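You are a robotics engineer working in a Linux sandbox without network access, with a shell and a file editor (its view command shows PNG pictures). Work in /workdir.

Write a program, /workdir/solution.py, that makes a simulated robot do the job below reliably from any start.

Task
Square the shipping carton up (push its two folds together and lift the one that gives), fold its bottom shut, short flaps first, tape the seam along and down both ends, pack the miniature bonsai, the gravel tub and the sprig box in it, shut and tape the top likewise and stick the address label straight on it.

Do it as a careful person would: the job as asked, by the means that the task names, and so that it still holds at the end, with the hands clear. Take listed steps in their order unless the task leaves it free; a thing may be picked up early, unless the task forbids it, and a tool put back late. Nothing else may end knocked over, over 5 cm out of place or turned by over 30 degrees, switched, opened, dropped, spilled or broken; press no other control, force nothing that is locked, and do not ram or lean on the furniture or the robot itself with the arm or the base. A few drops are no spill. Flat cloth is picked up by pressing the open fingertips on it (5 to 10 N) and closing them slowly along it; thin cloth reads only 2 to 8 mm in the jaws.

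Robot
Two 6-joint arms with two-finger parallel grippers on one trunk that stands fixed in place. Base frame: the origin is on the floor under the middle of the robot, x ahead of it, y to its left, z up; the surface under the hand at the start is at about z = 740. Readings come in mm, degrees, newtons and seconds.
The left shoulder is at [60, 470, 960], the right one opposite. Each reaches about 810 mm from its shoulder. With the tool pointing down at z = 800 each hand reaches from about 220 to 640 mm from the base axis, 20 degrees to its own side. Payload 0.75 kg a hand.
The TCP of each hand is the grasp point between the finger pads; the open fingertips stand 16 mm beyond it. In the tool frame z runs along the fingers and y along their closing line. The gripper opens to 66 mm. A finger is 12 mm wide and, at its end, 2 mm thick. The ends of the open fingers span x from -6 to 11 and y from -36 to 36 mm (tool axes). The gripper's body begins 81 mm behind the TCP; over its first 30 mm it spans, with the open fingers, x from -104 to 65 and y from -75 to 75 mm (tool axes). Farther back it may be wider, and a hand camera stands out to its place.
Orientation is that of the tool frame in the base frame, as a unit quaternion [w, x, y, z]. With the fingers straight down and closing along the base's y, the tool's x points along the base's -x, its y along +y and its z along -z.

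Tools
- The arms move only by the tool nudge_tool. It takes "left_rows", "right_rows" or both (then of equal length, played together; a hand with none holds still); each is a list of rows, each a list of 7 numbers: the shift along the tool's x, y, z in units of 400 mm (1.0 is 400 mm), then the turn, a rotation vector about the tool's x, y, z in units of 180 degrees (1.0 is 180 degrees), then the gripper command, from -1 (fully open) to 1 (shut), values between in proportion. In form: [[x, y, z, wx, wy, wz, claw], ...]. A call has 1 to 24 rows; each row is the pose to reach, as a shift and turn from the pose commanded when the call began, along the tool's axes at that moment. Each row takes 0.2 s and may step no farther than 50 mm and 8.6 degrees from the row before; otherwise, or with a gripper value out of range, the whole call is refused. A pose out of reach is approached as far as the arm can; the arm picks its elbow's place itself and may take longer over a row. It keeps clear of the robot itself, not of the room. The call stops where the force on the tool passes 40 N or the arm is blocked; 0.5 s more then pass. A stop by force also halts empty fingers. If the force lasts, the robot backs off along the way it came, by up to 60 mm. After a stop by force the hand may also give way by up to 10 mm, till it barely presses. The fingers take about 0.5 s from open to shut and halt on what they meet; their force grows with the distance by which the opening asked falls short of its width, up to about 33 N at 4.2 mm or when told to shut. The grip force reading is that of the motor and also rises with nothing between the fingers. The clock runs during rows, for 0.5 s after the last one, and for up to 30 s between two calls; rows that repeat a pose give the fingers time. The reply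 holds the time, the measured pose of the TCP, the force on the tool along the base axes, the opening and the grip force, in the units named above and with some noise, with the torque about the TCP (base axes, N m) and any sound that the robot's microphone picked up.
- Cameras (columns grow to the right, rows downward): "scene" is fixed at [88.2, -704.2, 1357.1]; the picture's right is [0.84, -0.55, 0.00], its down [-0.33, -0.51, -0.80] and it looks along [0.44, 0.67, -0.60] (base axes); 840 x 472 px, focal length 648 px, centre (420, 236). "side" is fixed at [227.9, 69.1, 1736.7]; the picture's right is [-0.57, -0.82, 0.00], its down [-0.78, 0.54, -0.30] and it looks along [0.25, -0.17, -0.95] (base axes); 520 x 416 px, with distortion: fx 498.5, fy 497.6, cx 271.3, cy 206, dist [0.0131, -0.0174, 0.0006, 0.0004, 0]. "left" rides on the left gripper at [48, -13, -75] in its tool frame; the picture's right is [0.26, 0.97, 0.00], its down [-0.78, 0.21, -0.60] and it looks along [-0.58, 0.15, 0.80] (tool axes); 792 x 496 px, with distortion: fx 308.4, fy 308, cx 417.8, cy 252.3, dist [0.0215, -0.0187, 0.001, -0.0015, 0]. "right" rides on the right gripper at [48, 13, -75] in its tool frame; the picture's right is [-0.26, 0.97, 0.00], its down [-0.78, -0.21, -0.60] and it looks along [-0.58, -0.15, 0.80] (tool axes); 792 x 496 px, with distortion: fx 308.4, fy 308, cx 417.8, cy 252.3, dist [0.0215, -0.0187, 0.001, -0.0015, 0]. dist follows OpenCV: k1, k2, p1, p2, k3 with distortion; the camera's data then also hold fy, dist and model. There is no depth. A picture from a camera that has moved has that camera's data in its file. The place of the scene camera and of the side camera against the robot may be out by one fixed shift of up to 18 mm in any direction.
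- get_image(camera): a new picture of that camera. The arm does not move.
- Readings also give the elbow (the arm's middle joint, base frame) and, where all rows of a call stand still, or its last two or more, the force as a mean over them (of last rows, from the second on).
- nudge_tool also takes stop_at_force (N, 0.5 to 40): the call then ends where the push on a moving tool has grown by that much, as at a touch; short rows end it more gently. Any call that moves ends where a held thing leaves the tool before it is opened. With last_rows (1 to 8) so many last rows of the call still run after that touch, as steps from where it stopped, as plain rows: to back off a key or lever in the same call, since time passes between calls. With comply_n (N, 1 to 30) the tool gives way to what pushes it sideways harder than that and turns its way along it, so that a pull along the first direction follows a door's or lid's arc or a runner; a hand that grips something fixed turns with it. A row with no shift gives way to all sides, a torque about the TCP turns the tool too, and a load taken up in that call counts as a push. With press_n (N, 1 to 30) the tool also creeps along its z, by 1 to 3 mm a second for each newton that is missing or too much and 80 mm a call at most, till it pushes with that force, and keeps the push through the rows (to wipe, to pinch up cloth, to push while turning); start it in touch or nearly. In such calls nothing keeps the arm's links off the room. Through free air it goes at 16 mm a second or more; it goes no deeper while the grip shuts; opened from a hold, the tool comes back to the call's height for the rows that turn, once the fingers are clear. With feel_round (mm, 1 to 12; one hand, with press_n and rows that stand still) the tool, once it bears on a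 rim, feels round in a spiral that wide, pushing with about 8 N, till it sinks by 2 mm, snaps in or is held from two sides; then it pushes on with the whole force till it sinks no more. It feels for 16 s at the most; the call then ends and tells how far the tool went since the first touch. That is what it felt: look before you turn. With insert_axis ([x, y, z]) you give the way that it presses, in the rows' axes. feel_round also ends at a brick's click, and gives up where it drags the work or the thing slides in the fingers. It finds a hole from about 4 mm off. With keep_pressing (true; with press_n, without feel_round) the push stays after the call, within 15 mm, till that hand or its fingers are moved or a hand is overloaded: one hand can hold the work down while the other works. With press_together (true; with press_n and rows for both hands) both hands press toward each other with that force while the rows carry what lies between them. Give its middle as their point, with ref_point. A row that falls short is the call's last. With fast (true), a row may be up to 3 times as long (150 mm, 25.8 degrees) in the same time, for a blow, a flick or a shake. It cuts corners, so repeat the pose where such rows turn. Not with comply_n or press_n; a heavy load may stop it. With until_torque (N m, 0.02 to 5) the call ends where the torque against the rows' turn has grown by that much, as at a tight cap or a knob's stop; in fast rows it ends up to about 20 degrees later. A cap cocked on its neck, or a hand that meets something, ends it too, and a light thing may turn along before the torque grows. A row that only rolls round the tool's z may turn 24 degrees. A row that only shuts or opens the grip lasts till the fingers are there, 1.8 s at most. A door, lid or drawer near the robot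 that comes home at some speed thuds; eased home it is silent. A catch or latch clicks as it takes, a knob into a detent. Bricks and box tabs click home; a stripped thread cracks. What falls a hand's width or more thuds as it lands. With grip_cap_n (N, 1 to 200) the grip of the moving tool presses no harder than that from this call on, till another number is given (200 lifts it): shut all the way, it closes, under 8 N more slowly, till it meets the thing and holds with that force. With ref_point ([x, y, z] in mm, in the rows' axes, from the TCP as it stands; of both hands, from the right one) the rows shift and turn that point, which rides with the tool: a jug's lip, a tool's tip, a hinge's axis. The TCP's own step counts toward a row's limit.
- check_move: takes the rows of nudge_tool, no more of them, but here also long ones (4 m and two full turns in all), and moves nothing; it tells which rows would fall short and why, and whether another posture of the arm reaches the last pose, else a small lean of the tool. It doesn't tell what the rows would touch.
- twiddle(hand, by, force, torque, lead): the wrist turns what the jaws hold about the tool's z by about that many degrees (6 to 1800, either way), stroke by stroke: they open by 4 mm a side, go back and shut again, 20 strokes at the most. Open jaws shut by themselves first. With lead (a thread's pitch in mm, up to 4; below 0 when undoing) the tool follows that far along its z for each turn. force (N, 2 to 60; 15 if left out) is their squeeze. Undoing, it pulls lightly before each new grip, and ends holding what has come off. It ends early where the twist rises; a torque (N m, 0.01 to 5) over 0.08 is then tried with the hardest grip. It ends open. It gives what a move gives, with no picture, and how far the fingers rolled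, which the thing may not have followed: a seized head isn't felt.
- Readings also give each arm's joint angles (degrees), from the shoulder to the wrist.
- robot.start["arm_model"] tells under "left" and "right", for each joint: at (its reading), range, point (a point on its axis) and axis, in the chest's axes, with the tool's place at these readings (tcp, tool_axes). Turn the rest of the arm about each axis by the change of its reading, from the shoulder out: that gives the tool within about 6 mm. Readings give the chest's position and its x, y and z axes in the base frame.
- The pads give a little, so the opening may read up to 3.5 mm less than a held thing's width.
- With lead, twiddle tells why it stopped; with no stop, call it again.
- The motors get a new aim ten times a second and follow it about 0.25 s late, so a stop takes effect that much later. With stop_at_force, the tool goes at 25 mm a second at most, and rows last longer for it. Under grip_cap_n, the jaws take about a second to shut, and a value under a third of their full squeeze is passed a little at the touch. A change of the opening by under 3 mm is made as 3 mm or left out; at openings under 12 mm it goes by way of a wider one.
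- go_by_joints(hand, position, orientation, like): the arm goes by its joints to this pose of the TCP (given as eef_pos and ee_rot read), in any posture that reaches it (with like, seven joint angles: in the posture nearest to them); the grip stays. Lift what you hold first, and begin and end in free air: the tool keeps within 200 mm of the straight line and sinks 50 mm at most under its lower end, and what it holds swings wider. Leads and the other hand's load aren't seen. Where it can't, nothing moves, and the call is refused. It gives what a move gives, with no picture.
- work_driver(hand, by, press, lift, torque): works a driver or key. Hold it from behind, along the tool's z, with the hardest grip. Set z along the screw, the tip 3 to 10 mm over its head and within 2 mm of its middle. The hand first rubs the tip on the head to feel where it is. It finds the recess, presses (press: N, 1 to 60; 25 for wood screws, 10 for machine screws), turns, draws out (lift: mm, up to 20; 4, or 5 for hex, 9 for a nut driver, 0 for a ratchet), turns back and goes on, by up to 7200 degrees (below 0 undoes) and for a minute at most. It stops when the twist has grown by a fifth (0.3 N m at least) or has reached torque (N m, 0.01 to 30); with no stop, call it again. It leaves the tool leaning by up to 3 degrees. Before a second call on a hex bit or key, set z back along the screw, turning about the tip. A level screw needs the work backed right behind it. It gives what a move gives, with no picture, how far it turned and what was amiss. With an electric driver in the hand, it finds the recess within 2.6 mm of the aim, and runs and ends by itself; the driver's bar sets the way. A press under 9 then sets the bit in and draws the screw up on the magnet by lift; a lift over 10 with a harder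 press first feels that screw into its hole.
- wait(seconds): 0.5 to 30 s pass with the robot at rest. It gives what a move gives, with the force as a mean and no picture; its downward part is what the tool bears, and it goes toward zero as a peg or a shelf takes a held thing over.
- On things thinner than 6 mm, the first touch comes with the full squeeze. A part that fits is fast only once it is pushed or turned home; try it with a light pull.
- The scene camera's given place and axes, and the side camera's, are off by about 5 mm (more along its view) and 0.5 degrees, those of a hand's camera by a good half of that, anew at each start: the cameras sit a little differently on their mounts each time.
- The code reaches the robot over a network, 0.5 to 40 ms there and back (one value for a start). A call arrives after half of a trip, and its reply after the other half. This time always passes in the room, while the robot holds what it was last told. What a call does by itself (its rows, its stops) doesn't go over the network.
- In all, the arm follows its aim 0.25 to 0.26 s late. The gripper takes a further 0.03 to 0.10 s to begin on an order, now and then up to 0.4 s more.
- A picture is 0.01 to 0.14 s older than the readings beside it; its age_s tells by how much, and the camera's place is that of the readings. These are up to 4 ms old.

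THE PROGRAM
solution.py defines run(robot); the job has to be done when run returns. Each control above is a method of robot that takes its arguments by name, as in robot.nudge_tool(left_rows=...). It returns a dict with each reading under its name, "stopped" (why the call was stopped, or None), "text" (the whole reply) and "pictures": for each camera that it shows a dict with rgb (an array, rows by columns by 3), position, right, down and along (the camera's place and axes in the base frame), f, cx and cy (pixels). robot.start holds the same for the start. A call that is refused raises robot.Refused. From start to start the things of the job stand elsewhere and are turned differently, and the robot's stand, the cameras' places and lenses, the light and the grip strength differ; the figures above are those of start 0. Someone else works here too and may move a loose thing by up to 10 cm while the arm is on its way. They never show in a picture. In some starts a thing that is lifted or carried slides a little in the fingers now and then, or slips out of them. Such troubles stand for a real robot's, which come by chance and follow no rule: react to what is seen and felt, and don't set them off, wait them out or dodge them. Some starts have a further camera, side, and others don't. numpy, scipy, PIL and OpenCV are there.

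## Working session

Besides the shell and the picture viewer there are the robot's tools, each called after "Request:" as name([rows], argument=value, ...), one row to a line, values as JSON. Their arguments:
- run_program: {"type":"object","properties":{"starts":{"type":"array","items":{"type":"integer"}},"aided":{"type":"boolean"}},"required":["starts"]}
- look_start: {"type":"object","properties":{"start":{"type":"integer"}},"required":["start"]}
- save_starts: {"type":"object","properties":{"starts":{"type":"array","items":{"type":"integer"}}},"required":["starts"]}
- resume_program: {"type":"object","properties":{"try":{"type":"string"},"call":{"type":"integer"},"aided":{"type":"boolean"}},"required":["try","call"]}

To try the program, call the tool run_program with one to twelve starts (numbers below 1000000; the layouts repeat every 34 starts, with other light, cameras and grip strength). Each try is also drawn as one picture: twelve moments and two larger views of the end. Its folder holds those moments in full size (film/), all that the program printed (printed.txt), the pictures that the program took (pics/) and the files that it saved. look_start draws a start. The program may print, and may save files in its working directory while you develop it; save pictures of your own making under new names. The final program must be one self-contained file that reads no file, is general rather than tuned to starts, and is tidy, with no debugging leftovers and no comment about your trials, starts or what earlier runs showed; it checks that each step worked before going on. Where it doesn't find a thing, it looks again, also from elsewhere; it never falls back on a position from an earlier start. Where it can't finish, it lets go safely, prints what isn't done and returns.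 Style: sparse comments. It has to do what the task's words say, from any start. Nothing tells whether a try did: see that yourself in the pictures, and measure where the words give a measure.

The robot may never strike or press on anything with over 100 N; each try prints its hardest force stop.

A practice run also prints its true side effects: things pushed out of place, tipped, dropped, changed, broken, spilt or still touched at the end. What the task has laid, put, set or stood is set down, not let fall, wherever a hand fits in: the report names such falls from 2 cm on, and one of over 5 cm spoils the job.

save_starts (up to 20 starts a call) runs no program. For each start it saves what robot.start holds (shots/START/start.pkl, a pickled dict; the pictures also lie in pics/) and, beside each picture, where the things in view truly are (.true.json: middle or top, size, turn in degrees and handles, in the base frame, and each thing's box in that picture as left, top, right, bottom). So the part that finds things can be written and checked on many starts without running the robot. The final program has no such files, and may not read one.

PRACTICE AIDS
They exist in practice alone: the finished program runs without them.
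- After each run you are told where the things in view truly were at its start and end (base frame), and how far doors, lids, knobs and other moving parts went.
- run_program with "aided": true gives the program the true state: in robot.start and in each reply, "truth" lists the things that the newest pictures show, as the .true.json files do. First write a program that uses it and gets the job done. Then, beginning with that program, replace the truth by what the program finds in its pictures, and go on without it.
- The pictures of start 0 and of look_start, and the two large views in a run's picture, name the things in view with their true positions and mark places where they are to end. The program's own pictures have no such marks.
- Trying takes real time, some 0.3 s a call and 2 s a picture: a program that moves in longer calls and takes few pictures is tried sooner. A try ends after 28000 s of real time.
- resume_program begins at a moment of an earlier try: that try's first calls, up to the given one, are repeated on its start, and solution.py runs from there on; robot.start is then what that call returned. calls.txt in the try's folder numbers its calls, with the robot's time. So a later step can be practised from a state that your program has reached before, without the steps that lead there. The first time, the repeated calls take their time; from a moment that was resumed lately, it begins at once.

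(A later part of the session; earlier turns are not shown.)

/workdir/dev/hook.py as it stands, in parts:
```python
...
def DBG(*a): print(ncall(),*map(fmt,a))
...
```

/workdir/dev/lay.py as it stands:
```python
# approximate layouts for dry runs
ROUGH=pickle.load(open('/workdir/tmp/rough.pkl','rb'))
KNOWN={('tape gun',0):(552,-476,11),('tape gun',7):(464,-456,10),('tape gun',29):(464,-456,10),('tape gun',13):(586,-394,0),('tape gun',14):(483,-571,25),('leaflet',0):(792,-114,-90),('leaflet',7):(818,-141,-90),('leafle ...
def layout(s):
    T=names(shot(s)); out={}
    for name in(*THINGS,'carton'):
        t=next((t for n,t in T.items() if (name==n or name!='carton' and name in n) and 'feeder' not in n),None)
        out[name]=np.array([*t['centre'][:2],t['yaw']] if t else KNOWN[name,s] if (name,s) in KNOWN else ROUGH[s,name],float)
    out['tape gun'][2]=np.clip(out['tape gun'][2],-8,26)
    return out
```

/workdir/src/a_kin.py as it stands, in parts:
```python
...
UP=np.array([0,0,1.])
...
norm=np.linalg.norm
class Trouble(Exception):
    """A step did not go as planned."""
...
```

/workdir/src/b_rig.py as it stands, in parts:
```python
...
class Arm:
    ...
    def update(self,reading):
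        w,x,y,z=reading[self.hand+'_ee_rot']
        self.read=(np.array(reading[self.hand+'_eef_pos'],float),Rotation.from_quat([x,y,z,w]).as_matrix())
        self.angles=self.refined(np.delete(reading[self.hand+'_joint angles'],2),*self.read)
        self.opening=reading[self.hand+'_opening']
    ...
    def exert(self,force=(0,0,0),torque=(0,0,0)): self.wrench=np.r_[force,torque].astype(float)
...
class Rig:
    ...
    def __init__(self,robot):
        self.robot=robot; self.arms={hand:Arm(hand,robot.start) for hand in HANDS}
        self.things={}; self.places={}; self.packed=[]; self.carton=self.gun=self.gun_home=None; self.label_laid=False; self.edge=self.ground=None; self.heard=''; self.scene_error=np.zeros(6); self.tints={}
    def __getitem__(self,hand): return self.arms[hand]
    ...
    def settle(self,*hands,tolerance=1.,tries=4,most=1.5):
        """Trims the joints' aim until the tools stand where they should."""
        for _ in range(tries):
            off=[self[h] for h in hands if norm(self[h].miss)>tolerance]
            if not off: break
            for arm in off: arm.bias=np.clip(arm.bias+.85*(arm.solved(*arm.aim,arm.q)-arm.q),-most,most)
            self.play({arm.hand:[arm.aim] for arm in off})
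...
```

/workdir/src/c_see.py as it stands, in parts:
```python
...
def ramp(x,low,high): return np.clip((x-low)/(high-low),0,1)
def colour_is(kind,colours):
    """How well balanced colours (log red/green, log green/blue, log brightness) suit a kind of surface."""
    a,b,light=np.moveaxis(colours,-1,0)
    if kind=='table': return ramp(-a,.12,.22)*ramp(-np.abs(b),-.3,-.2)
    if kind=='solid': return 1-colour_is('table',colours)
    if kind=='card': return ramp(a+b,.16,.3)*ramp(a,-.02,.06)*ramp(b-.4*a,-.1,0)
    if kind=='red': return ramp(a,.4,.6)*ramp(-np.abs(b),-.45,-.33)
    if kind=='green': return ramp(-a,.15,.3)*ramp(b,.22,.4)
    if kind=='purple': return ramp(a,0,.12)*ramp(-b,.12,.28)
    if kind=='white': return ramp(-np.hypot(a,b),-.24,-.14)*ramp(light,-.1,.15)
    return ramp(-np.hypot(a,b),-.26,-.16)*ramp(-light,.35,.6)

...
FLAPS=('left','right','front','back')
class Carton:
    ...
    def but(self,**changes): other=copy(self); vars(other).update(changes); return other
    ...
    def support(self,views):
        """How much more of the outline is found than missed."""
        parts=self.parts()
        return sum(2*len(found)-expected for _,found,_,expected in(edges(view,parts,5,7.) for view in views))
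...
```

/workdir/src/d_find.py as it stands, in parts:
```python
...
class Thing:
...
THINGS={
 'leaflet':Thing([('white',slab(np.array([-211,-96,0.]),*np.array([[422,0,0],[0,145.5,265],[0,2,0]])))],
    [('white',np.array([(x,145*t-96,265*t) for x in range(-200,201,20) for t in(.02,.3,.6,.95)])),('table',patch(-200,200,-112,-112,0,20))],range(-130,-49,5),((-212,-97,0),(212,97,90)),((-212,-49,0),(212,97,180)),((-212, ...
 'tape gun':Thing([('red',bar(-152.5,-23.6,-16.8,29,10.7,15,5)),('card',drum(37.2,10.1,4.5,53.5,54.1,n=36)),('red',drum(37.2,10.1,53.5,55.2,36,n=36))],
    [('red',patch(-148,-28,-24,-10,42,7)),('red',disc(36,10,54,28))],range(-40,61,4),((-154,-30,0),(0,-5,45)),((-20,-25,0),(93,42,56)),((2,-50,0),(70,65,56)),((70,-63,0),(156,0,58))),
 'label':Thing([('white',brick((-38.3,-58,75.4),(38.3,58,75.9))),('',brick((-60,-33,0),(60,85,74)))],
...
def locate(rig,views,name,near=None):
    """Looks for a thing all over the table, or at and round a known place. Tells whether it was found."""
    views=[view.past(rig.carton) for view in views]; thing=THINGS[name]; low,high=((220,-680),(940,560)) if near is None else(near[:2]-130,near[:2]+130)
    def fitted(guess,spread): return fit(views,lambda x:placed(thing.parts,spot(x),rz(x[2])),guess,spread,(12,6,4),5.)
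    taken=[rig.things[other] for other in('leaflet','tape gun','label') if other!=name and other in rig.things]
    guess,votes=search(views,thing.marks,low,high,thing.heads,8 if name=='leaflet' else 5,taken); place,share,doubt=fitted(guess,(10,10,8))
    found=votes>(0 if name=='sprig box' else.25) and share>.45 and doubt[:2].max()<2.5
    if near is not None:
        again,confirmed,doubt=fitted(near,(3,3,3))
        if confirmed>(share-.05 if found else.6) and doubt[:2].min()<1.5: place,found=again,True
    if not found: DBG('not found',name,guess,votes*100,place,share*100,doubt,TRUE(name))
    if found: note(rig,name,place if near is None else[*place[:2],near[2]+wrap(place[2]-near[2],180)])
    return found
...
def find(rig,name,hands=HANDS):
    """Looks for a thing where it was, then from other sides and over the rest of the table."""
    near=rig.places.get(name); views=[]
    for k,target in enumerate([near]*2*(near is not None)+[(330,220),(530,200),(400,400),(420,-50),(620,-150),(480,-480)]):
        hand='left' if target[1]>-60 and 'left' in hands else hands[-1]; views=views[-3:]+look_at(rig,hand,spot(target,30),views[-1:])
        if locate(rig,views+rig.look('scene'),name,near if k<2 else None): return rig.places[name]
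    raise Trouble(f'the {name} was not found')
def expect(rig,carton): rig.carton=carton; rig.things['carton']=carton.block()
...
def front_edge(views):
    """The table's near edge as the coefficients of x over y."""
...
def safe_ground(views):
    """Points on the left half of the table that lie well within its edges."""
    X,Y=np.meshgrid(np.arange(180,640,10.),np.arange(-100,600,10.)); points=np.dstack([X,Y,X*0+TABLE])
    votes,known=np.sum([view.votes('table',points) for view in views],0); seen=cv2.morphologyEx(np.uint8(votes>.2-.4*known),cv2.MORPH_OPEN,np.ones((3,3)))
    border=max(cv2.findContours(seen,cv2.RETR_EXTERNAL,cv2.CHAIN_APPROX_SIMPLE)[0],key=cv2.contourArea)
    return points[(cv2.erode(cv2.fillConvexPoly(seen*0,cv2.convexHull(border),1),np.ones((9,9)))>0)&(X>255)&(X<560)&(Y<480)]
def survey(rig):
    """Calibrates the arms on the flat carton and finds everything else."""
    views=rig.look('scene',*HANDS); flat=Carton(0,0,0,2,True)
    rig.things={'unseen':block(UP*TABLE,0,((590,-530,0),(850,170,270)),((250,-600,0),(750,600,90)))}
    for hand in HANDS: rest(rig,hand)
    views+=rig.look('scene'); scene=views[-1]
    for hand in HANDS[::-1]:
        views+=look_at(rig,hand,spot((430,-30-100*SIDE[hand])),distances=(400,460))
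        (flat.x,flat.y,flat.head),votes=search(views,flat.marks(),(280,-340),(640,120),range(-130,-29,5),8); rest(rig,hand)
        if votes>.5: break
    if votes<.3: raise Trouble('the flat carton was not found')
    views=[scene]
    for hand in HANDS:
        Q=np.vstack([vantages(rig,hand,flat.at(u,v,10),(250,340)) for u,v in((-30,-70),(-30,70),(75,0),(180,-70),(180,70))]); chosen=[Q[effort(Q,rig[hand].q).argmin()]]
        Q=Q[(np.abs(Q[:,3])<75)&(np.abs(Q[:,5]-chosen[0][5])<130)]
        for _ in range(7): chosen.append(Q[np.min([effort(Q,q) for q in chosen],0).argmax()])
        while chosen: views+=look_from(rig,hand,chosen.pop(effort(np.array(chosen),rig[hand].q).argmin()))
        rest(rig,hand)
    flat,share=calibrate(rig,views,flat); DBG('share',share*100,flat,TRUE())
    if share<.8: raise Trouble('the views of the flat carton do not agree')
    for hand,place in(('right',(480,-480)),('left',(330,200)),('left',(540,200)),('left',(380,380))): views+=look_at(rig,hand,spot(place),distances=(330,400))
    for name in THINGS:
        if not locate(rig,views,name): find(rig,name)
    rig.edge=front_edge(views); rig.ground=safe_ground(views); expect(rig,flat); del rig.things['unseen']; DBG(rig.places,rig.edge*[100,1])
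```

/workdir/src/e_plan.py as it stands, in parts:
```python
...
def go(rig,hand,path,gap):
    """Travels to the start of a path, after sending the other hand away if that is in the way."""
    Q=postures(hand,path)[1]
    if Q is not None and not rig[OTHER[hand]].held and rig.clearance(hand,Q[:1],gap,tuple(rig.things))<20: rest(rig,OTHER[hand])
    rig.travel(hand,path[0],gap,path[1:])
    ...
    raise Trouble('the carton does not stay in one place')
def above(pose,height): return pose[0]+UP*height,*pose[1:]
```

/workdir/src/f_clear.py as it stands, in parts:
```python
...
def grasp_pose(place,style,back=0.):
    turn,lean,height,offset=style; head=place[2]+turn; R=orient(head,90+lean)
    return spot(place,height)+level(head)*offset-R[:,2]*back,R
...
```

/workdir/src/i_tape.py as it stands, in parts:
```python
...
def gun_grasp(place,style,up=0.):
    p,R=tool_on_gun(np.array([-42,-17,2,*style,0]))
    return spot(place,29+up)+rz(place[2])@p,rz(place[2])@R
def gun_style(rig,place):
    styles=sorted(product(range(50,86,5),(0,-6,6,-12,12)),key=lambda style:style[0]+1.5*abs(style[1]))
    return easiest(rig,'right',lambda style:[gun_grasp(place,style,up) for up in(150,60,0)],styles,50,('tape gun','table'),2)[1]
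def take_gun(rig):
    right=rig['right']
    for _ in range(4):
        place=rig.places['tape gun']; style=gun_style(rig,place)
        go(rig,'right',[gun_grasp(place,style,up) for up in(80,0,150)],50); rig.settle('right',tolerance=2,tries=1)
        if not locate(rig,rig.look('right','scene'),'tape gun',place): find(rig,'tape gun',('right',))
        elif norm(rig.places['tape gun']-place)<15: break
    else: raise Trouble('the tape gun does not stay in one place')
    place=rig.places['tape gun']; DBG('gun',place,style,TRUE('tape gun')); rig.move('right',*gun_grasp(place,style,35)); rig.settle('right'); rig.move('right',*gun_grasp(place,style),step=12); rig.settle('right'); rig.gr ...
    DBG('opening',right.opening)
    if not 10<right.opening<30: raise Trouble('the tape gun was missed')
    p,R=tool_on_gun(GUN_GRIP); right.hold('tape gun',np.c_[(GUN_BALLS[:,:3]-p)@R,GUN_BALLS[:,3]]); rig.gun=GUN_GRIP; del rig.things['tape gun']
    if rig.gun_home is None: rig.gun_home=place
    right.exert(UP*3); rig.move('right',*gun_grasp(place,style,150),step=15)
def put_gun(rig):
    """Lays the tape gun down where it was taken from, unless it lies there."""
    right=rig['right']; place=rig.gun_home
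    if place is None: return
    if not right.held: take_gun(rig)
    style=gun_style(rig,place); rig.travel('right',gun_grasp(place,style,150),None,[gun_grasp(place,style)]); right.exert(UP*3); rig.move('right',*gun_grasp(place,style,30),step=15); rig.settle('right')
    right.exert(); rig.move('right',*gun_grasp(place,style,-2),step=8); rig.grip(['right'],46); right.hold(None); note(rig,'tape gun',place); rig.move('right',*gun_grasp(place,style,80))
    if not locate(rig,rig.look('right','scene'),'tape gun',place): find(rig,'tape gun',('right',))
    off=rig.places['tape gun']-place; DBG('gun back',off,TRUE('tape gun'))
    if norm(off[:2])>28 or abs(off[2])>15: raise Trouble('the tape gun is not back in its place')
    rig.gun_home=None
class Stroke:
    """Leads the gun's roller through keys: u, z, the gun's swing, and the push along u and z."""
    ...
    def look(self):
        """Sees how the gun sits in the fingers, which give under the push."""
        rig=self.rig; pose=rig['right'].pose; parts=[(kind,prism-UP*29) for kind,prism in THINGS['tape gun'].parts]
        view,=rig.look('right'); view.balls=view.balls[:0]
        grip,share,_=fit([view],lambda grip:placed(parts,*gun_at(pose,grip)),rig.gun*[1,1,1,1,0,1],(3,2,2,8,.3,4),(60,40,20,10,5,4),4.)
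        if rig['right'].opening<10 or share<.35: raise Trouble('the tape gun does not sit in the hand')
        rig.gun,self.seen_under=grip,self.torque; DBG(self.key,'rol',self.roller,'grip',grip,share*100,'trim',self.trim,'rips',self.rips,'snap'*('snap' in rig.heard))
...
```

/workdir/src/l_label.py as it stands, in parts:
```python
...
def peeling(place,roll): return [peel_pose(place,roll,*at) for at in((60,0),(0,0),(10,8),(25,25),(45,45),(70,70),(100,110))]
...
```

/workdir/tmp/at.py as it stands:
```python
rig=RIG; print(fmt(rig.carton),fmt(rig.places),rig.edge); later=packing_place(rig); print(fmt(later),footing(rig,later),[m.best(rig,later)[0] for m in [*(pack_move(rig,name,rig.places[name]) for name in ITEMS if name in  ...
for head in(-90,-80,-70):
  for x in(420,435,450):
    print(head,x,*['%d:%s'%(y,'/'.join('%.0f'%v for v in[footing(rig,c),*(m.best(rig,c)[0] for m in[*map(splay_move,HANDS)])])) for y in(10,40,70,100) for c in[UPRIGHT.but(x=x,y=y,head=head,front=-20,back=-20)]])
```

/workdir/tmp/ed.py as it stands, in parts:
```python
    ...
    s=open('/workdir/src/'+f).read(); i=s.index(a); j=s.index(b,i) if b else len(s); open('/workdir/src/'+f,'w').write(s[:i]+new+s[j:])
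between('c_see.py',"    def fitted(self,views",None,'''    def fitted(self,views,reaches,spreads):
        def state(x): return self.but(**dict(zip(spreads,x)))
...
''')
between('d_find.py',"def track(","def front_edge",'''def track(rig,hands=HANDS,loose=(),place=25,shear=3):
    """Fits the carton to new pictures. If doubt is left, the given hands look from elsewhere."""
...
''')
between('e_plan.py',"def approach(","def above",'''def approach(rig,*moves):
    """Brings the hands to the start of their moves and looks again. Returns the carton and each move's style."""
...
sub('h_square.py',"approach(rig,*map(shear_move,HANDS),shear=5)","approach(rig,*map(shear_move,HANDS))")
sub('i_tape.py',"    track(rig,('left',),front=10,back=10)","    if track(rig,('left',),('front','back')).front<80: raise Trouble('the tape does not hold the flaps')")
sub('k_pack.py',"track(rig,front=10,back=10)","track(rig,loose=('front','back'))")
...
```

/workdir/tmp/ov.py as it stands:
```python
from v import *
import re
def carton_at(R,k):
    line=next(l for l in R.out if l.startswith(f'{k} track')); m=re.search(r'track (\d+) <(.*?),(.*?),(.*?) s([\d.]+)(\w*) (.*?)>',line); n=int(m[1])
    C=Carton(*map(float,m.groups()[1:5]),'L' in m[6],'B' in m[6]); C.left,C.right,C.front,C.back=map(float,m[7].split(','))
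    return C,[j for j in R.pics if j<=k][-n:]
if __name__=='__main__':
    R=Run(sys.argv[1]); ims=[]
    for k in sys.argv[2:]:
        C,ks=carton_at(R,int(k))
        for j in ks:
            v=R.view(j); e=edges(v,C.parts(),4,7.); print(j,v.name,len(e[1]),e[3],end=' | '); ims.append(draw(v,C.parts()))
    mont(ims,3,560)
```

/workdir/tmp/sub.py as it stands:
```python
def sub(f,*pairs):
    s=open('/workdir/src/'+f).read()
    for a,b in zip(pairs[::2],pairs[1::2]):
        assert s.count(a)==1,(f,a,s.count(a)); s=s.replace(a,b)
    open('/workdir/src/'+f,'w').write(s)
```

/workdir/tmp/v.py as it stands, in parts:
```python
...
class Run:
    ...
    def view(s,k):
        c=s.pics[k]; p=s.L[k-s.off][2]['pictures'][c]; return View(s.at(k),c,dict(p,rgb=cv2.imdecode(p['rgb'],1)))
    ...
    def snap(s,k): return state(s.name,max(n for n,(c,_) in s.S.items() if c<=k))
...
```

```bash
cd /workdir && cat tmp/bench.py; cat tmp/sub.py; cat dev/dry2.py; cat dev/dry_more.py
```

```text
from v import *
import re,time
from ov import carton_at
rng=np.random.default_rng(0)
for run in sys.argv[1:]:
    R=Run(run); prev=None; errs=[]; t=time.time()
    for i,l in enumerate(R.out):
        m=re.match(r'(\d+) track',l)
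        if not m: continue
        k=int(m[1]); C,ks=carton_at(R,k)
        if C.lying: continue
        T={}
        for j in range(max(R.off+1,ks[0]-1),k+1): T.update(R.T(j))
        end='top' if C.closed_below else 'bottom'; swap={'front':'back','back':'front'} if C.closed_below else {}
        tr={f:T.get(f'{swap.get(f,f)} {end} flap',{}).get('now') for f in FLAPS}
        if any(v is None for v in tr.values()): continue
        changed=[f for f in FLAPS if prev and abs(prev[f]-tr[f])>12]; prev=tr
        if not changed or tr['front']>70: continue
        views=[R.view(j) for j in ks]; out=[]
        for off in(0,-20):
            G=C.but(x=C.x+3,y=C.y-3,**{f:tr[f]+off*(f in changed)+rng.normal()*1.5 for f in FLAPS})
            S,share,doubt=G.matched(views,changed); out.append(' '.join('%s %.0f'%(f[0],getattr(S,f)-tr[f]) for f in changed)+' (%.0f %.1f d%.0f)'%(share*100,doubt,np.hypot(S.x-C.x,S.y-C.y)))
        print(run[-2:],k,len(ks),*out,sep=' | ')
    print('%.0f s'%(time.time()-t))
def sub(f,*pairs):
    s=open('/workdir/src/'+f).read()
    for a,b in zip(pairs[::2],pairs[1::2]):
        assert s.count(a)==1,(f,a,s.count(a)); s=s.replace(a,b)
    open('/workdir/src/'+f,'w').write(s)
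# kinematic dry run with perfect vision: python3 dev/dry2.py starts... [-v]
import sys,os,time,io,contextlib,traceback
args=[a for a in sys.argv[1:] if a[0]!='-']; VERB='-v' in sys.argv
exec(open('/workdir/dev/off.py').read())
class Mock:
    class Refused(Exception): pass
    def __init__(s,st): s.start=st; s.st=dict(st,stopped=None,text=''); s.n=s.pics=0; s.t=0; s.q={h:np.delete(st[h+'_joint angles'],2) for h in HANDS}; s.cmd={h:fk(h,s.q[h]) for h in HANDS}; [s.put(h,s.q[h]) for h in HANDS]
    def put(s,h,q):
        s.q[h]=q; p,R=fk(h,q+slack(h,q)[0]); x,y,z,w=Rotation.from_matrix(R).as_quat(); s.st.update({h+'_eef_pos':p,h+'_ee_rot':[w,x,y,z],h+'_joint angles':np.insert(q+slack(h,q)[0],2,0)})
    def out(s): s.n+=1; return dict(s.st,pictures={})
    cap=200
    def nudge_tool(s,**kw):
        s.cap=kw.get('grip_cap_n',s.cap)
        for h in HANDS:
            rows=kw.get(h+'_rows')
            if not rows: continue
            assert len(rows)<=24
            p0,R0=s.cmd[h]; q=s.q[h]
            for r in rows:
                p,R=p0+R0@np.array(r[:3])*400,R0@spin(np.array(r[3:6])*180); q=ik(h,p,R,q)
                if q is None or (q<Q_LOW-3).any() or (q>Q_HIGH+3).any(): raise Trouble(f'MOCK unreachable {h} {p} {q}')
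            s.cmd[h]=(p,R); s.put(h,q-np.degrees(jacobian(h,q).T@RIG[h].wrench/STIFFNESS)-slack(h,q)[1]*RIG[h].way); s.st[h+'_opening']=max(33*(1-r[6]),50 if s.cap==10 else 20 if h=='right' and RIG.carton and RIG.carton.front>80 else 2); n=len(rows)
        s.t+=.2*n+.5; return s.out()
    def get_image(s,camera): s.pics+=1; return dict(pictures={camera:None})
    def go_by_joints(s,hand,position,orientation,like):
        q=np.delete(like,2); s.cmd[hand]=fk(hand,q); s.put(hand,q); return s.out()
    def wait(s,seconds): s.t+=seconds; return s.out()
class View:
    def __init__(s,rig,name,picture):
        s.name=name; s.p=np.array([88,-704,1357.]) if name=='scene' else rig[name].pose[0]+rig[name].pose[1]@rig[name].lens[0]
def fit(views,shape,guess,spread,*a,**k): shape(np.array(guess,float)); return np.array(guess,float),1.,np.zeros(len(guess))
exec(open('/workdir/dev/lay.py').read())
View.votes=lambda s,kind,points:(np.ones(points.shape[:2]),)*2
def search(views,marks,low,high,heads,cell=5): return LAY['carton'].copy(),1.
def calibrate(rig,views,carton): return carton,1.
def front_edge(views): return np.array([0,EDGE.get(START%34,(260,410))[0]])
def safe_ground(views):
    P=patch(260,550,-100,EDGE.get(START%34,(250,410))[1]-45,TABLE); return P[P[:,0]>front_edge(0)[1]+45]
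EDGE={1:(205,465),2:(260,460),3:(250,415),4:(310,460),5:(262,405),7:(255,520),8:(310,410),31:(310,410)}
def locate(rig,views,name,near=None): note(rig,name,LAY[name] if near is None else near); return True
def DBG_LOOK(*a,**k): pass
h=open('/workdir/dev/hook.py').read(); exec(h[h.index('def fmt'):h.index('def DBG(')])
def TRUE(*a): return ''
def MISS(*a): return ''
def DBG(*a):
    if VERB: print('  ',*map(fmt,a))
def DBG_SKIP(rig,n):
    if VERB: print('==',n,STEPS[n][0],rig.robot.n)
    global RIG,STEP; RIG=rig; STEP=n
def DBG_TRACE(): print(*[l.strip().split(', ')[-1][3:]+':'+l.split('line ')[1].split(',')[0] for l in traceback.format_exc().split('\n') if l.strip().startswith('File')][1:],end=' '); print(sys.exc_info()[1]); raise SystemExit
if os.path.exists('dev/dry_more.py'): exec(open('dev/dry_more.py').read())
for START in [s for a in args for s in(range(*map(int,a.split(':'))) if ':' in a else[int(a)])]:
    st=shot(START); LAY=layout(START); m=Mock(st); t=time.time(); print(START,end=': ')
    try: run(m); print('ok',m.n,'calls',m.pics,'pics %.0f s, cpu %.0f'%(m.t,time.time()-t))
    except SystemExit: pass
View.past=lambda s,c:s
_n=[0]
def _rips(s): _n[0]+=20; return _n[0]
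Stroke.rips=property(_rips)
def search(views,marks,low,high,heads,cell=5,taken=()): return LAY['carton'].copy(),1.
View.balls=np.zeros((0,4))
_E=pickle.load(open('/workdir/tmp/edges.pkl','rb'))
def safe_ground(views): return _E[START%34][1]
def front_edge(views):
    g=safe_ground(0); x=g[:,0].min()-45; e=_E[START%34][0][1]
    return np.array([0,e if abs(e-x)<28 else x])
_skip=DBG_SKIP
def DBG_SKIP(rig,n):
    _skip(rig,n)
    if os.environ.get('AT')==str(n): exec(open('tmp/at.py').read(),globals()); raise SystemExit
INSIDE=TRUE
```

```bash
cd /workdir/tmp && cat > t2.py <<'E'
from v import *
import re,time
from ov import carton_at
for run in sys.argv[1:]:
    R=Run(run); prev=None
    for i,l in enumerate(R.out):
        m=re.match(r'(\d+) track',l)
        if not m: continue
        k=int(m[1]); C,ks=carton_at(R,k)
        if C.lying: continue
        T={}
        for j in range(max(R.off+1,ks[0]-1),k+1): T.update(R.T(j))
        end='top' if C.closed_below else 'bottom'; swap={'front':'back','back':'front'} if C.closed_below else {}
        tr={f:T.get(f'{swap.get(f,f)} {end} flap',{}).get('now') for f in FLAPS}
        if any(v is None for v in tr.values()): continue
        ch=prev and abs(prev['left']-tr['left'])>12; prev=tr
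        if not ch or tr['front']>70 or tr['left']<10: continue
        views=[R.view(j) for j in ks]; G=C.but(**tr); G=G.fitted(views,(8,5,4),dict(x=5,y=5,head=2,shear=2))[0]
        s=np.array([G.but(left=a).support(views) for a in (0,15,28,45,60,70,78,86)]); print(run[-2:],k,len(ks),end,'%.0f'%tr['left'],s-s[-1])
E
python3 t2.py 091_start1 091_start2 091_start3 091_start4 091_start7 090_start5
```

```text
t1 310 3 bottom 27 [-5 -5 12  0  3  2  1  0]
t1 332 3 bottom 85 [-58 -11 -11 -21  -3   0  -1   0]
t1 803 3 top 28 [10  5 29 11 10  3  1  0]
t1 823 3 top 85 [-26  11  11   0   0   0   0   0]
t2 244 3 bottom 28 [-29 -23  22  -2   2   3   1   0]
t2 264 3 bottom 86 [-53 -12 -12 -19  -1  -2   0   0]
t2 692 3 top 28 [-13 -14  34   4  -2   0   0   0]
t2 710 3 top 85 [-63 -19   3 -17  -8   0   0   0]
t3 326 3 bottom 28 [-39 -25  28   2   2   3   1   0]
t3 346 3 bottom 86 [-58 -11 -13 -19   1  -1   0   0]
t3 1002 3 top 27 [ 9 37 80 25 14  1  2  0]
t3 1021 3 top 86 [-58   1  -7 -26   3   0   0   0]
t4 280 3 bottom 28 [-27 -19  27  -1   1   3   1   0]
t4 300 3 bottom 86 [-52 -15 -14 -18   0 -11 -11   0]
t4 760 3 top 30 [ 5  5 27  5  3 -1  0  0]
t4 777 3 top 86 [-8  8  7  0  0  0  0  0]
t7 232 3 bottom 28 [-13  -2  29   1   0  -2  -2   0]
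t7 252 3 bottom 85 [-82 -30 -14 -22  -5  -4  -3   0]
t7 673 3 top 28 [ 9 15 44 16  8  0  1  0]
t7 693 3 top 85 [-27  11  11   0   0   0   0   0]
t5 272 3 bottom 29 [-32 -32  27   0   2   4   2   0]
t5 292 3 bottom 85 [-60 -15 -11 -19   0  -1   0   0]
t5 758 3 top 28 [18 54 46 27 12  1  1  0]
t5 798 3 top 85 [-40   5  -1 -11   3   0   0   0]
```

```bash
cd /workdir/tmp && python3 bench.py 091_start1 091_start2 091_start3 091_start4 091_start7 090_start5 2>&1 | cut -c1-110
```

```text
t1 | 310 | 3 | l 1 r 2 (97 1.0 d1) | l 1 r 2 (97 1.2 d0)
t1 | 332 | 3 | l 1 r -7 (93 0.5 d0) | l -23 r -20 (93 0.5 d0)
t1 | 360 | 3 | b 2 (94 0.6 d0) | b 4 (94 0.5 d1)
t1 | 395 | 3 | f -0 (98 0.5 d0) | f -0 (97 0.5 d0)
t1 | 623 | 3 | l 0 r 1 f -0 b 2 (86 0.4 d0) | l 0 r -20 f -0 b 0 (85 0.4 d0)
t1 | 670 | 3 | f 2 b 1 (90 0.9 d0) | f -13 b 0 (92 0.9 d0)
t1 | 803 | 3 | l 2 r 2 (88 0.7 d0) | l 1 r 1 (93 0.7 d1)
t1 | 823 | 3 | l -44 r 1 (97 0.6 d0) | l -76 r -22 (96 0.6 d0)
t1 | 851 | 3 | b -0 (92 0.6 d1) | b -0 (92 0.6 d0)
t1 | 886 | 3 | f 0 (91 0.5 d0) | f 0 (91 0.5 d0)
t1 | 947 | 3 | f -0 b -0 (97 0.5 d1) | f -0 b -0 (97 0.5 d1)
34 s
t2 | 244 | 3 | l 0 r 2 (96 1.1 d1) | l 0 r 2 (96 1.0 d1)
t2 | 264 | 3 | l 1 r 1 (91 0.5 d1) | l -20 r 1 (90 0.4 d0)
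t2 | 290 | 3 | b 0 (95 0.5 d0) | b 0 (95 0.5 d0)
t2 | 322 | 3 | f -0 (99 0.4 d0) | f -0 (99 0.4 d0)
t2 | 555 | 3 | l 1 r 1 f -1 b 8 (74 0.5 d0) | l 1 r -21 f -2 b 6 (73 0.5 d0)
t2 | 584 | 3 | f -2 b 1 (100 2.6 d2) | f -5 b 1 (99 2.6 d0)
t2 | 692 | 3 | l 1 r 2 (90 0.7 d0) | l 1 r 2 (91 0.7 d0)
t2 | 710 | 3 | l -24 r -1 (92 0.9 d1) | l -21 r -18 (93 0.9 d1)
t2 | 737 | 3 | b -1 (86 0.9 d1) | b -2 (83 0.9 d1)
t2 | 902 | 3 | b -15 (93 1.0 d0) | b -62 (90 1.0 d1)
t2 | 940 | 3 | b 0 (96 0.7 d0) | b 0 (97 0.7 d0)
t2 | 964 | 3 | b -17 (93 1.0 d0) | b -19 (92 1.0 d0)
t2 | 1003 | 3 | b 1 (96 0.7 d0) | b -0 (96 0.7 d0)
t2 | 1023 | 3 | b -19 (94 0.9 d0) | b -19 (95 0.9 d0)
t2 | 1059 | 3 | b -1 (97 0.7 d0) | b -0 (97 0.7 d0)
41 s
t3 | 326 | 3 | l 0 r 2 (92 1.0 d1) | l 0 r 2 (92 1.0 d1)
t3 | 346 | 3 | l 2 r 1 (92 0.4 d0) | l -22 r -50 (91 0.4 d1)
t3 | 372 | 3 | b -0 (93 0.5 d0) | b 4 (96 0.5 d0)
t3 | 421 | 3 | f -0 (99 0.5 d0) | f -0 (98 0.5 d0)
t3 | 847 | 3 | l -0 r -1 f -0 b 0 (84 0.4 d0) | l -0 r -20 f -0 b -0 (84 0.4 d0)
t3 | 880 | 3 | f -1 b 0 (97 2.5 d0) | f -3 b -3 (87 2.2 d8)
t3 | 1002 | 3 | l -1 r 1 (82 0.7 d1) | l -1 r 1 (83 0.7 d1)
t3 | 1021 | 3 | l -0 r 1 (93 0.8 d0) | l -27 r -21 (90 0.9 d1)
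t3 | 1046 | 3 | b -0 (90 0.9 d0) | b -3 (83 1.0 d1)
t3 | 1193 | 3 | f 0 (90 0.7 d2) | f 0 (90 0.7 d1)
33 s
t4 | 280 | 3 | l 1 r 1 (96 1.2 d1) | l 2 r 1 (94 1.2 d1)
t4 | 300 | 3 | l 1 r 1 (76 0.5 d1) | l -19 r 2 (75 0.6 d3)
t4 | 326 | 3 | b -1 (87 0.6 d1) | b -6 (89 0.6 d2)
t4 | 374 | 3 | f 0 (93 0.5 d1) | f 0 (95 0.5 d1)
t4 | 614 | 3 | l -0 r -1 f 0 b 0 (91 0.5 d0) | l 0 r -20 f -18 b 1 (88 0.6 d0)
t4 | 642 | 3 | f 1 b -0 (89 1.4 d0) | f 11 b 0 (93 1.4 d0)
t4 | 760 | 3 | l 1 r -0 (93 0.9 d1) | l 1 r 0 (94 0.9 d1)
t4 | 777 | 3 | l -0 r -2 (99 1.0 d0) | l -17 r -19 (95 1.0 d2)
t4 | 804 | 3 | b 1 (93 1.0 d1) | b -16 (94 0.7 d2)
t4 | 841 | 3 | f 3 (95 0.7 d0) | f 3 (95 0.7 d0)
32 s
t7 | 232 | 3 | l 1 r 1 (97 0.8 d0) | l 2 r 1 (96 0.8 d0)
t7 | 252 | 3 | l 2 r -0 (91 0.6 d1) | l -22 r -1 (91 0.5 d0)
t7 | 276 | 3 | b 0 (92 0.6 d1) | b 0 (92 0.5 d1)
t7 | 304 | 3 | f 0 (91 0.5 d1) | f 0 (90 0.5 d1)
t7 | 535 | 3 | l 1 r 1 f -1 b 0 (90 0.4 d0) | l 1 r 1 f -1 b 0 (87 0.4 d0)
t7 | 564 | 3 | f -0 b 1 (95 1.3 d0) | f 23 b 0 (99 1.5 d1)
t7 | 673 | 3 | l 1 r 2 (92 0.7 d1) | l 2 r 2 (89 0.7 d0)
t7 | 693 | 3 | l -77 r -1 (93 0.8 d1) | l -48 r -21 (90 0.9 d0)
t7 | 721 | 3 | b 1 (92 0.8 d1) | b -12 (91 0.8 d1)
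t7 | 778 | 3 | b 0 (94 0.9 d0) | b -19 (88 0.9 d0)
t7 | 813 | 3 | b -1 (97 0.6 d0) | b -1 (96 0.6 d0)
t7 | 836 | 3 | b -17 (88 0.8 d0) | b -17 (89 0.8 d0)
t7 | 872 | 3 | b -1 (93 0.6 d0) | b -0 (93 0.6 d0)
38 s
t5 | 272 | 3 | l 1 r 2 (94 1.0 d0) | l 1 r 1 (93 1.0 d1)
t5 | 292 | 3 | l 2 r -1 (92 0.5 d1) | l -22 r -1 (91 0.5 d0)
t5 | 321 | 3 | b 1 (94 0.6 d0) | b 0 (91 0.6 d1)
t5 | 365 | 3 | f -0 (97 0.4 d1) | f -0 (97 0.4 d1)
t5 | 585 | 3 | l 1 r 0 f 1 b 0 (86 0.4 d0) | l 1 r -21 f 14 b -1 (86 0.4 d0)
t5 | 633 | 3 | f 2 b 1 (87 1.5 d1) | f -13 b -6 (69 1.7 d7)
t5 | 758 | 3 | l -9 r 0 (89 0.7 d0) | l -12 r 1 (91 0.7 d0)
t5 | 798 | 3 | l -0 r 2 (93 0.7 d1) | l -21 r -17 (92 0.9 d1)
t5 | 827 | 3 | b -0 (88 0.7 d1) | b 1 (92 0.7 d0)
t5 | 861 | 3 | f 0 (98 0.4 d0) | f 0 (98 0.4 d1)
32 s
```

```bash
cd /workdir && cp -r src bak/src_1345 && cd tmp && cat > e1.py <<'E'
from sub import sub
sub('c_see.py',"if kind=='purple': return ramp(a,0,.12)*ramp(-b,.12,.28)",
 "if kind=='purple': return np.maximum(ramp(a,0,.12)*ramp(-b,.12,.28),ramp(np.minimum(a,-b),.01,.04)*ramp(light,.05,.2)*ramp(-a,-.35,-.25))")
sub('b_rig.py',"self.label_laid=False;","self.gun_out=self.label_laid=False;")
sub('d_find.py',"((220,-680),(940,560)) if near","((220,-680),(940,rig.ground[:,1].max()+55)) if near",
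 """    for name in THINGS:
        if not locate(rig,views,name): find(rig,name)
    rig.edge=front_edge(views); rig.ground=safe_ground(views); expect(rig,flat)""",
 """    rig.edge=front_edge(views); rig.ground=safe_ground(views)
    for name in THINGS:
        if not locate(rig,views,name): find(rig,name)
    expect(rig,flat)""")
sub('e_plan.py',"def above(pose,height)",'''def close_in(rig,hand,name,plan,path_of,gap):
    """Brings a hand before a thing and looks again until it is seen to stay there. Returns its place and what plan made of it."""
    confirmed=False
    for _ in range(5):
        place=rig.places[name]; planned=plan(place); go(rig,hand,path_of(place,planned),gap); rig.settle(hand,tolerance=2,tries=1)
        seen=locate(rig,rig.look(hand,'scene'),name,place)
        if norm(rig.places[name]-place)<15 and(seen or confirmed): return rig.places[name],planned
        confirmed=not seen and norm(find(rig,name,(hand,))-place)<8
    raise Trouble(f'the {name} does not stay in one place')
def above(pose,height)''')
sub('f_clear.py',"""    for _ in range(4):
        place=rig.places[name]; planned=plan(place); style=planned[0]
        go(rig,hand,[grasp_pose(place,style,back) for back in(95,0)],66); rig.settle(hand,tolerance=2,tries=1)
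        if not locate(rig,rig.look(hand,'scene'),name,place): find(rig,name,(hand,))
        elif norm(rig.places[name]-place)<15: break
    else: raise Trouble(f'the {name} does not stay in one place')
    place=rig.places[name]; DBG(""","""    place,planned=close_in(rig,hand,name,plan,lambda place,planned:[grasp_pose(place,planned[0],back) for back in(95,0)],66); style=planned[0]
    DBG(""")
sub('i_tape.py',"""    right=rig['right']
    for _ in range(4):
        place=rig.places['tape gun']; style=gun_style(rig,place)
        go(rig,'right',[gun_grasp(place,style,up) for up in(80,0,150)],50); rig.settle('right',tolerance=2,tries=1)
        if not locate(rig,rig.look('right','scene'),'tape gun',place): find(rig,'tape gun',('right',))
        elif norm(rig.places['tape gun']-place)<15: break
    else: raise Trouble('the tape gun does not stay in one place')
    place=rig.places['tape gun']; DBG(""","""    right=rig['right']; place,style=close_in(rig,'right','tape gun',lambda place:gun_style(rig,place),lambda place,style:[gun_grasp(place,style,up) for up in(80,0,150)],50)
    DBG(""",
 "    if rig.gun_home is None: rig.gun_home=place\n    right.exert(UP*3)","    if rig.gun_home is None or not rig.gun_out and norm((place-rig.gun_home)[:2])>35: rig.gun_home=place\n    rig.gun_out=True; right.exert(UP*3)",
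 "    if place is None: return\n","    if not rig.gun_out: return\n",
 "    rig.gun_home=None\n","    rig.gun_out=False\n")
sub('l_label.py',"""    for _ in range(4):
        place=rig.places['label']; go(rig,'left',peeling(place,-90),36); rig.settle('left',tolerance=2,tries=1)
        if not locate(rig,rig.look('left','scene'),'label',place): find(rig,'label')
        elif norm(rig.places['label']-place)<15: break
    else: raise Trouble('the label does not stay in one place')
    place=rig.places['label']; DBG(""","""    place,_=close_in(rig,'left','label',lambda place:-90,peeling,36); DBG(""")
E
python3 e1.py && cat > t3.py <<'E'
from v import *
import re
# re-run survey locate and the close-ups
for run in sys.argv[1:]:
    R=Run(run); k1=int(next(l for l in R.out if 'leaflet=' in l).split()[0]); ks=[k for k in R.pics if k<=k1]; scene=[k for k in ks if R.pics[k]=='scene'][1]
    first=[k for k in ks if k>scene][1:]; rig=R.snap(k1); R.rig=rig; views=[R.view(k) for k in [scene]+first][:25]; old=dict(rig.places); rig.things={}; rig.carton=None; out=[]
    for n in THINGS: out.append('%s %s'%(n[:3],np.round(rig.places[n]-old[n]) if locate(rig,views,n) else 'NO'))
    print(run,len(views),*out)
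    for l in R.out:
        m=re.match(r'(\d+) (take|not found) sprig',l)
        if m:
            k=int(m[1]); R.rig=rig=R.snap(k); v=[R.view(k-1),R.view(k)]; t=next((t for n,t in {**R.T(k-1),**R.T(k)}.items() if 'sprig' in n),None)
            if t is None: continue
            near=np.array([t['centre'][0]+3,t['centre'][1]+3,t['yaw']]); ok=locate(rig,v,'sprig box',near); print('  ',k,ok,np.round(rig.places['sprig box']-near+[3,3,0]))
            if k>130 and '8' in run[-1]: break
E
python3 t3.py 091_start8 091_start1 091_start2 091_start3 091_start4 091_start7
```

```text
091_start8 21 lea [-0.  0. -0.] tap [-0.  0.  0.] lab [-0.  0. -0.] spr [-0.  0. -0.] gra [-0.  0.  0.] bon [0. 0. 0.]
   59 True [ 6. -1.  2.]
   62 True [6. 0. 1.]
   65 True [ 6. -1.  0.]
   68 True [ 6. -0.  0.]
   74 True [ 6. -1.  1.]
   77 True [6. 0. 1.]
   80 True [ 6. -1.  1.]
   83 True [6. 0. 0.]
   90 True [ 6. -1.  0.]
   93 True [6. 1. 1.]
   99 True [ 6. -1.  1.]
   102 True [6. 0. 1.]
   105 True [ 6. -1.  0.]
   108 True [6. 0. 0.]
   130 True [ 6. -1.  1.]
   133 True [ 6. -0.  1.]
091_start1 23 lea [ 0.  0. -0.] tap [-0.  0.  0.] lab [0. 0. 0.] spr [ 0. -0. -0.] gra [-0.  0.  0.] bon [-0.  0.  0.]
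   63 True [1. 2. 0.]
   682 True [ 1.  2. -0.]
091_start2 23 lea [-0.  1. -0.] tap [0. 0. 0.] lab [0. 0. 0.] spr [ 0. -0. -0.] gra [-0. -0.  0.] bon [-0.  0.  0.]
   78 True [ 6.  2. -1.]
   589 True [ 6.  2. -1.]
091_start3 25 lea [-0. -0. -0.] tap [-0.  0.  0.] lab [-0.  1.  0.] spr [ 0. -0. -0.] gra [-0. -0.  0.] bon [-0.  0.  0.]
   89 True [-2.  4.  0.]
   886 True [-5.  4.  2.]
091_start4 21 lea [-0.  0.  0.] tap [-0.  0.  0.] lab [0. 0. 0.] spr [ 0. -0.  0.] gra [-0. -0.  0.] bon [ 0. -1. -0.]
   88 True [ 7. -2. -1.]
   647 True [ 6. -0.  1.]
091_start7 21 lea [0. 0. 0.] tap [-0. -0. -0.] lab [ 0. -0.  0.] spr [ 0.  0. -0.] gra [-0.  0.  0.] bon [0. 0. 0.]
   74 True [ 2.  4. -0.]
   570 True [-1.  4.  1.]
```

```bash
cd /workdir && echo "Carton.support=lambda s,views:0" >> dev/dry_more.py && (python3 -u dev/dry2.py 2 8 > tmp/d1.txt 2>&1 & python3 -u dev/dry2.py 7 14 > tmp/d2.txt 2>&1; wait); cat tmp/d1.txt tmp/d2.txt; ./bd
```

```text
2: The carton is packed, taped and labelled.
ok 638 calls 215 pics 980 s, cpu 33
8: The carton is packed, taped and labelled.
ok 659 calls 219 pics 949 s, cpu 29
7: The carton is packed, taped and labelled.
ok 620 calls 217 pics 947 s, cpu 46
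14: The carton is packed, taped and labelled.
ok 647 calls 221 pics 959 s, cpu 44
```

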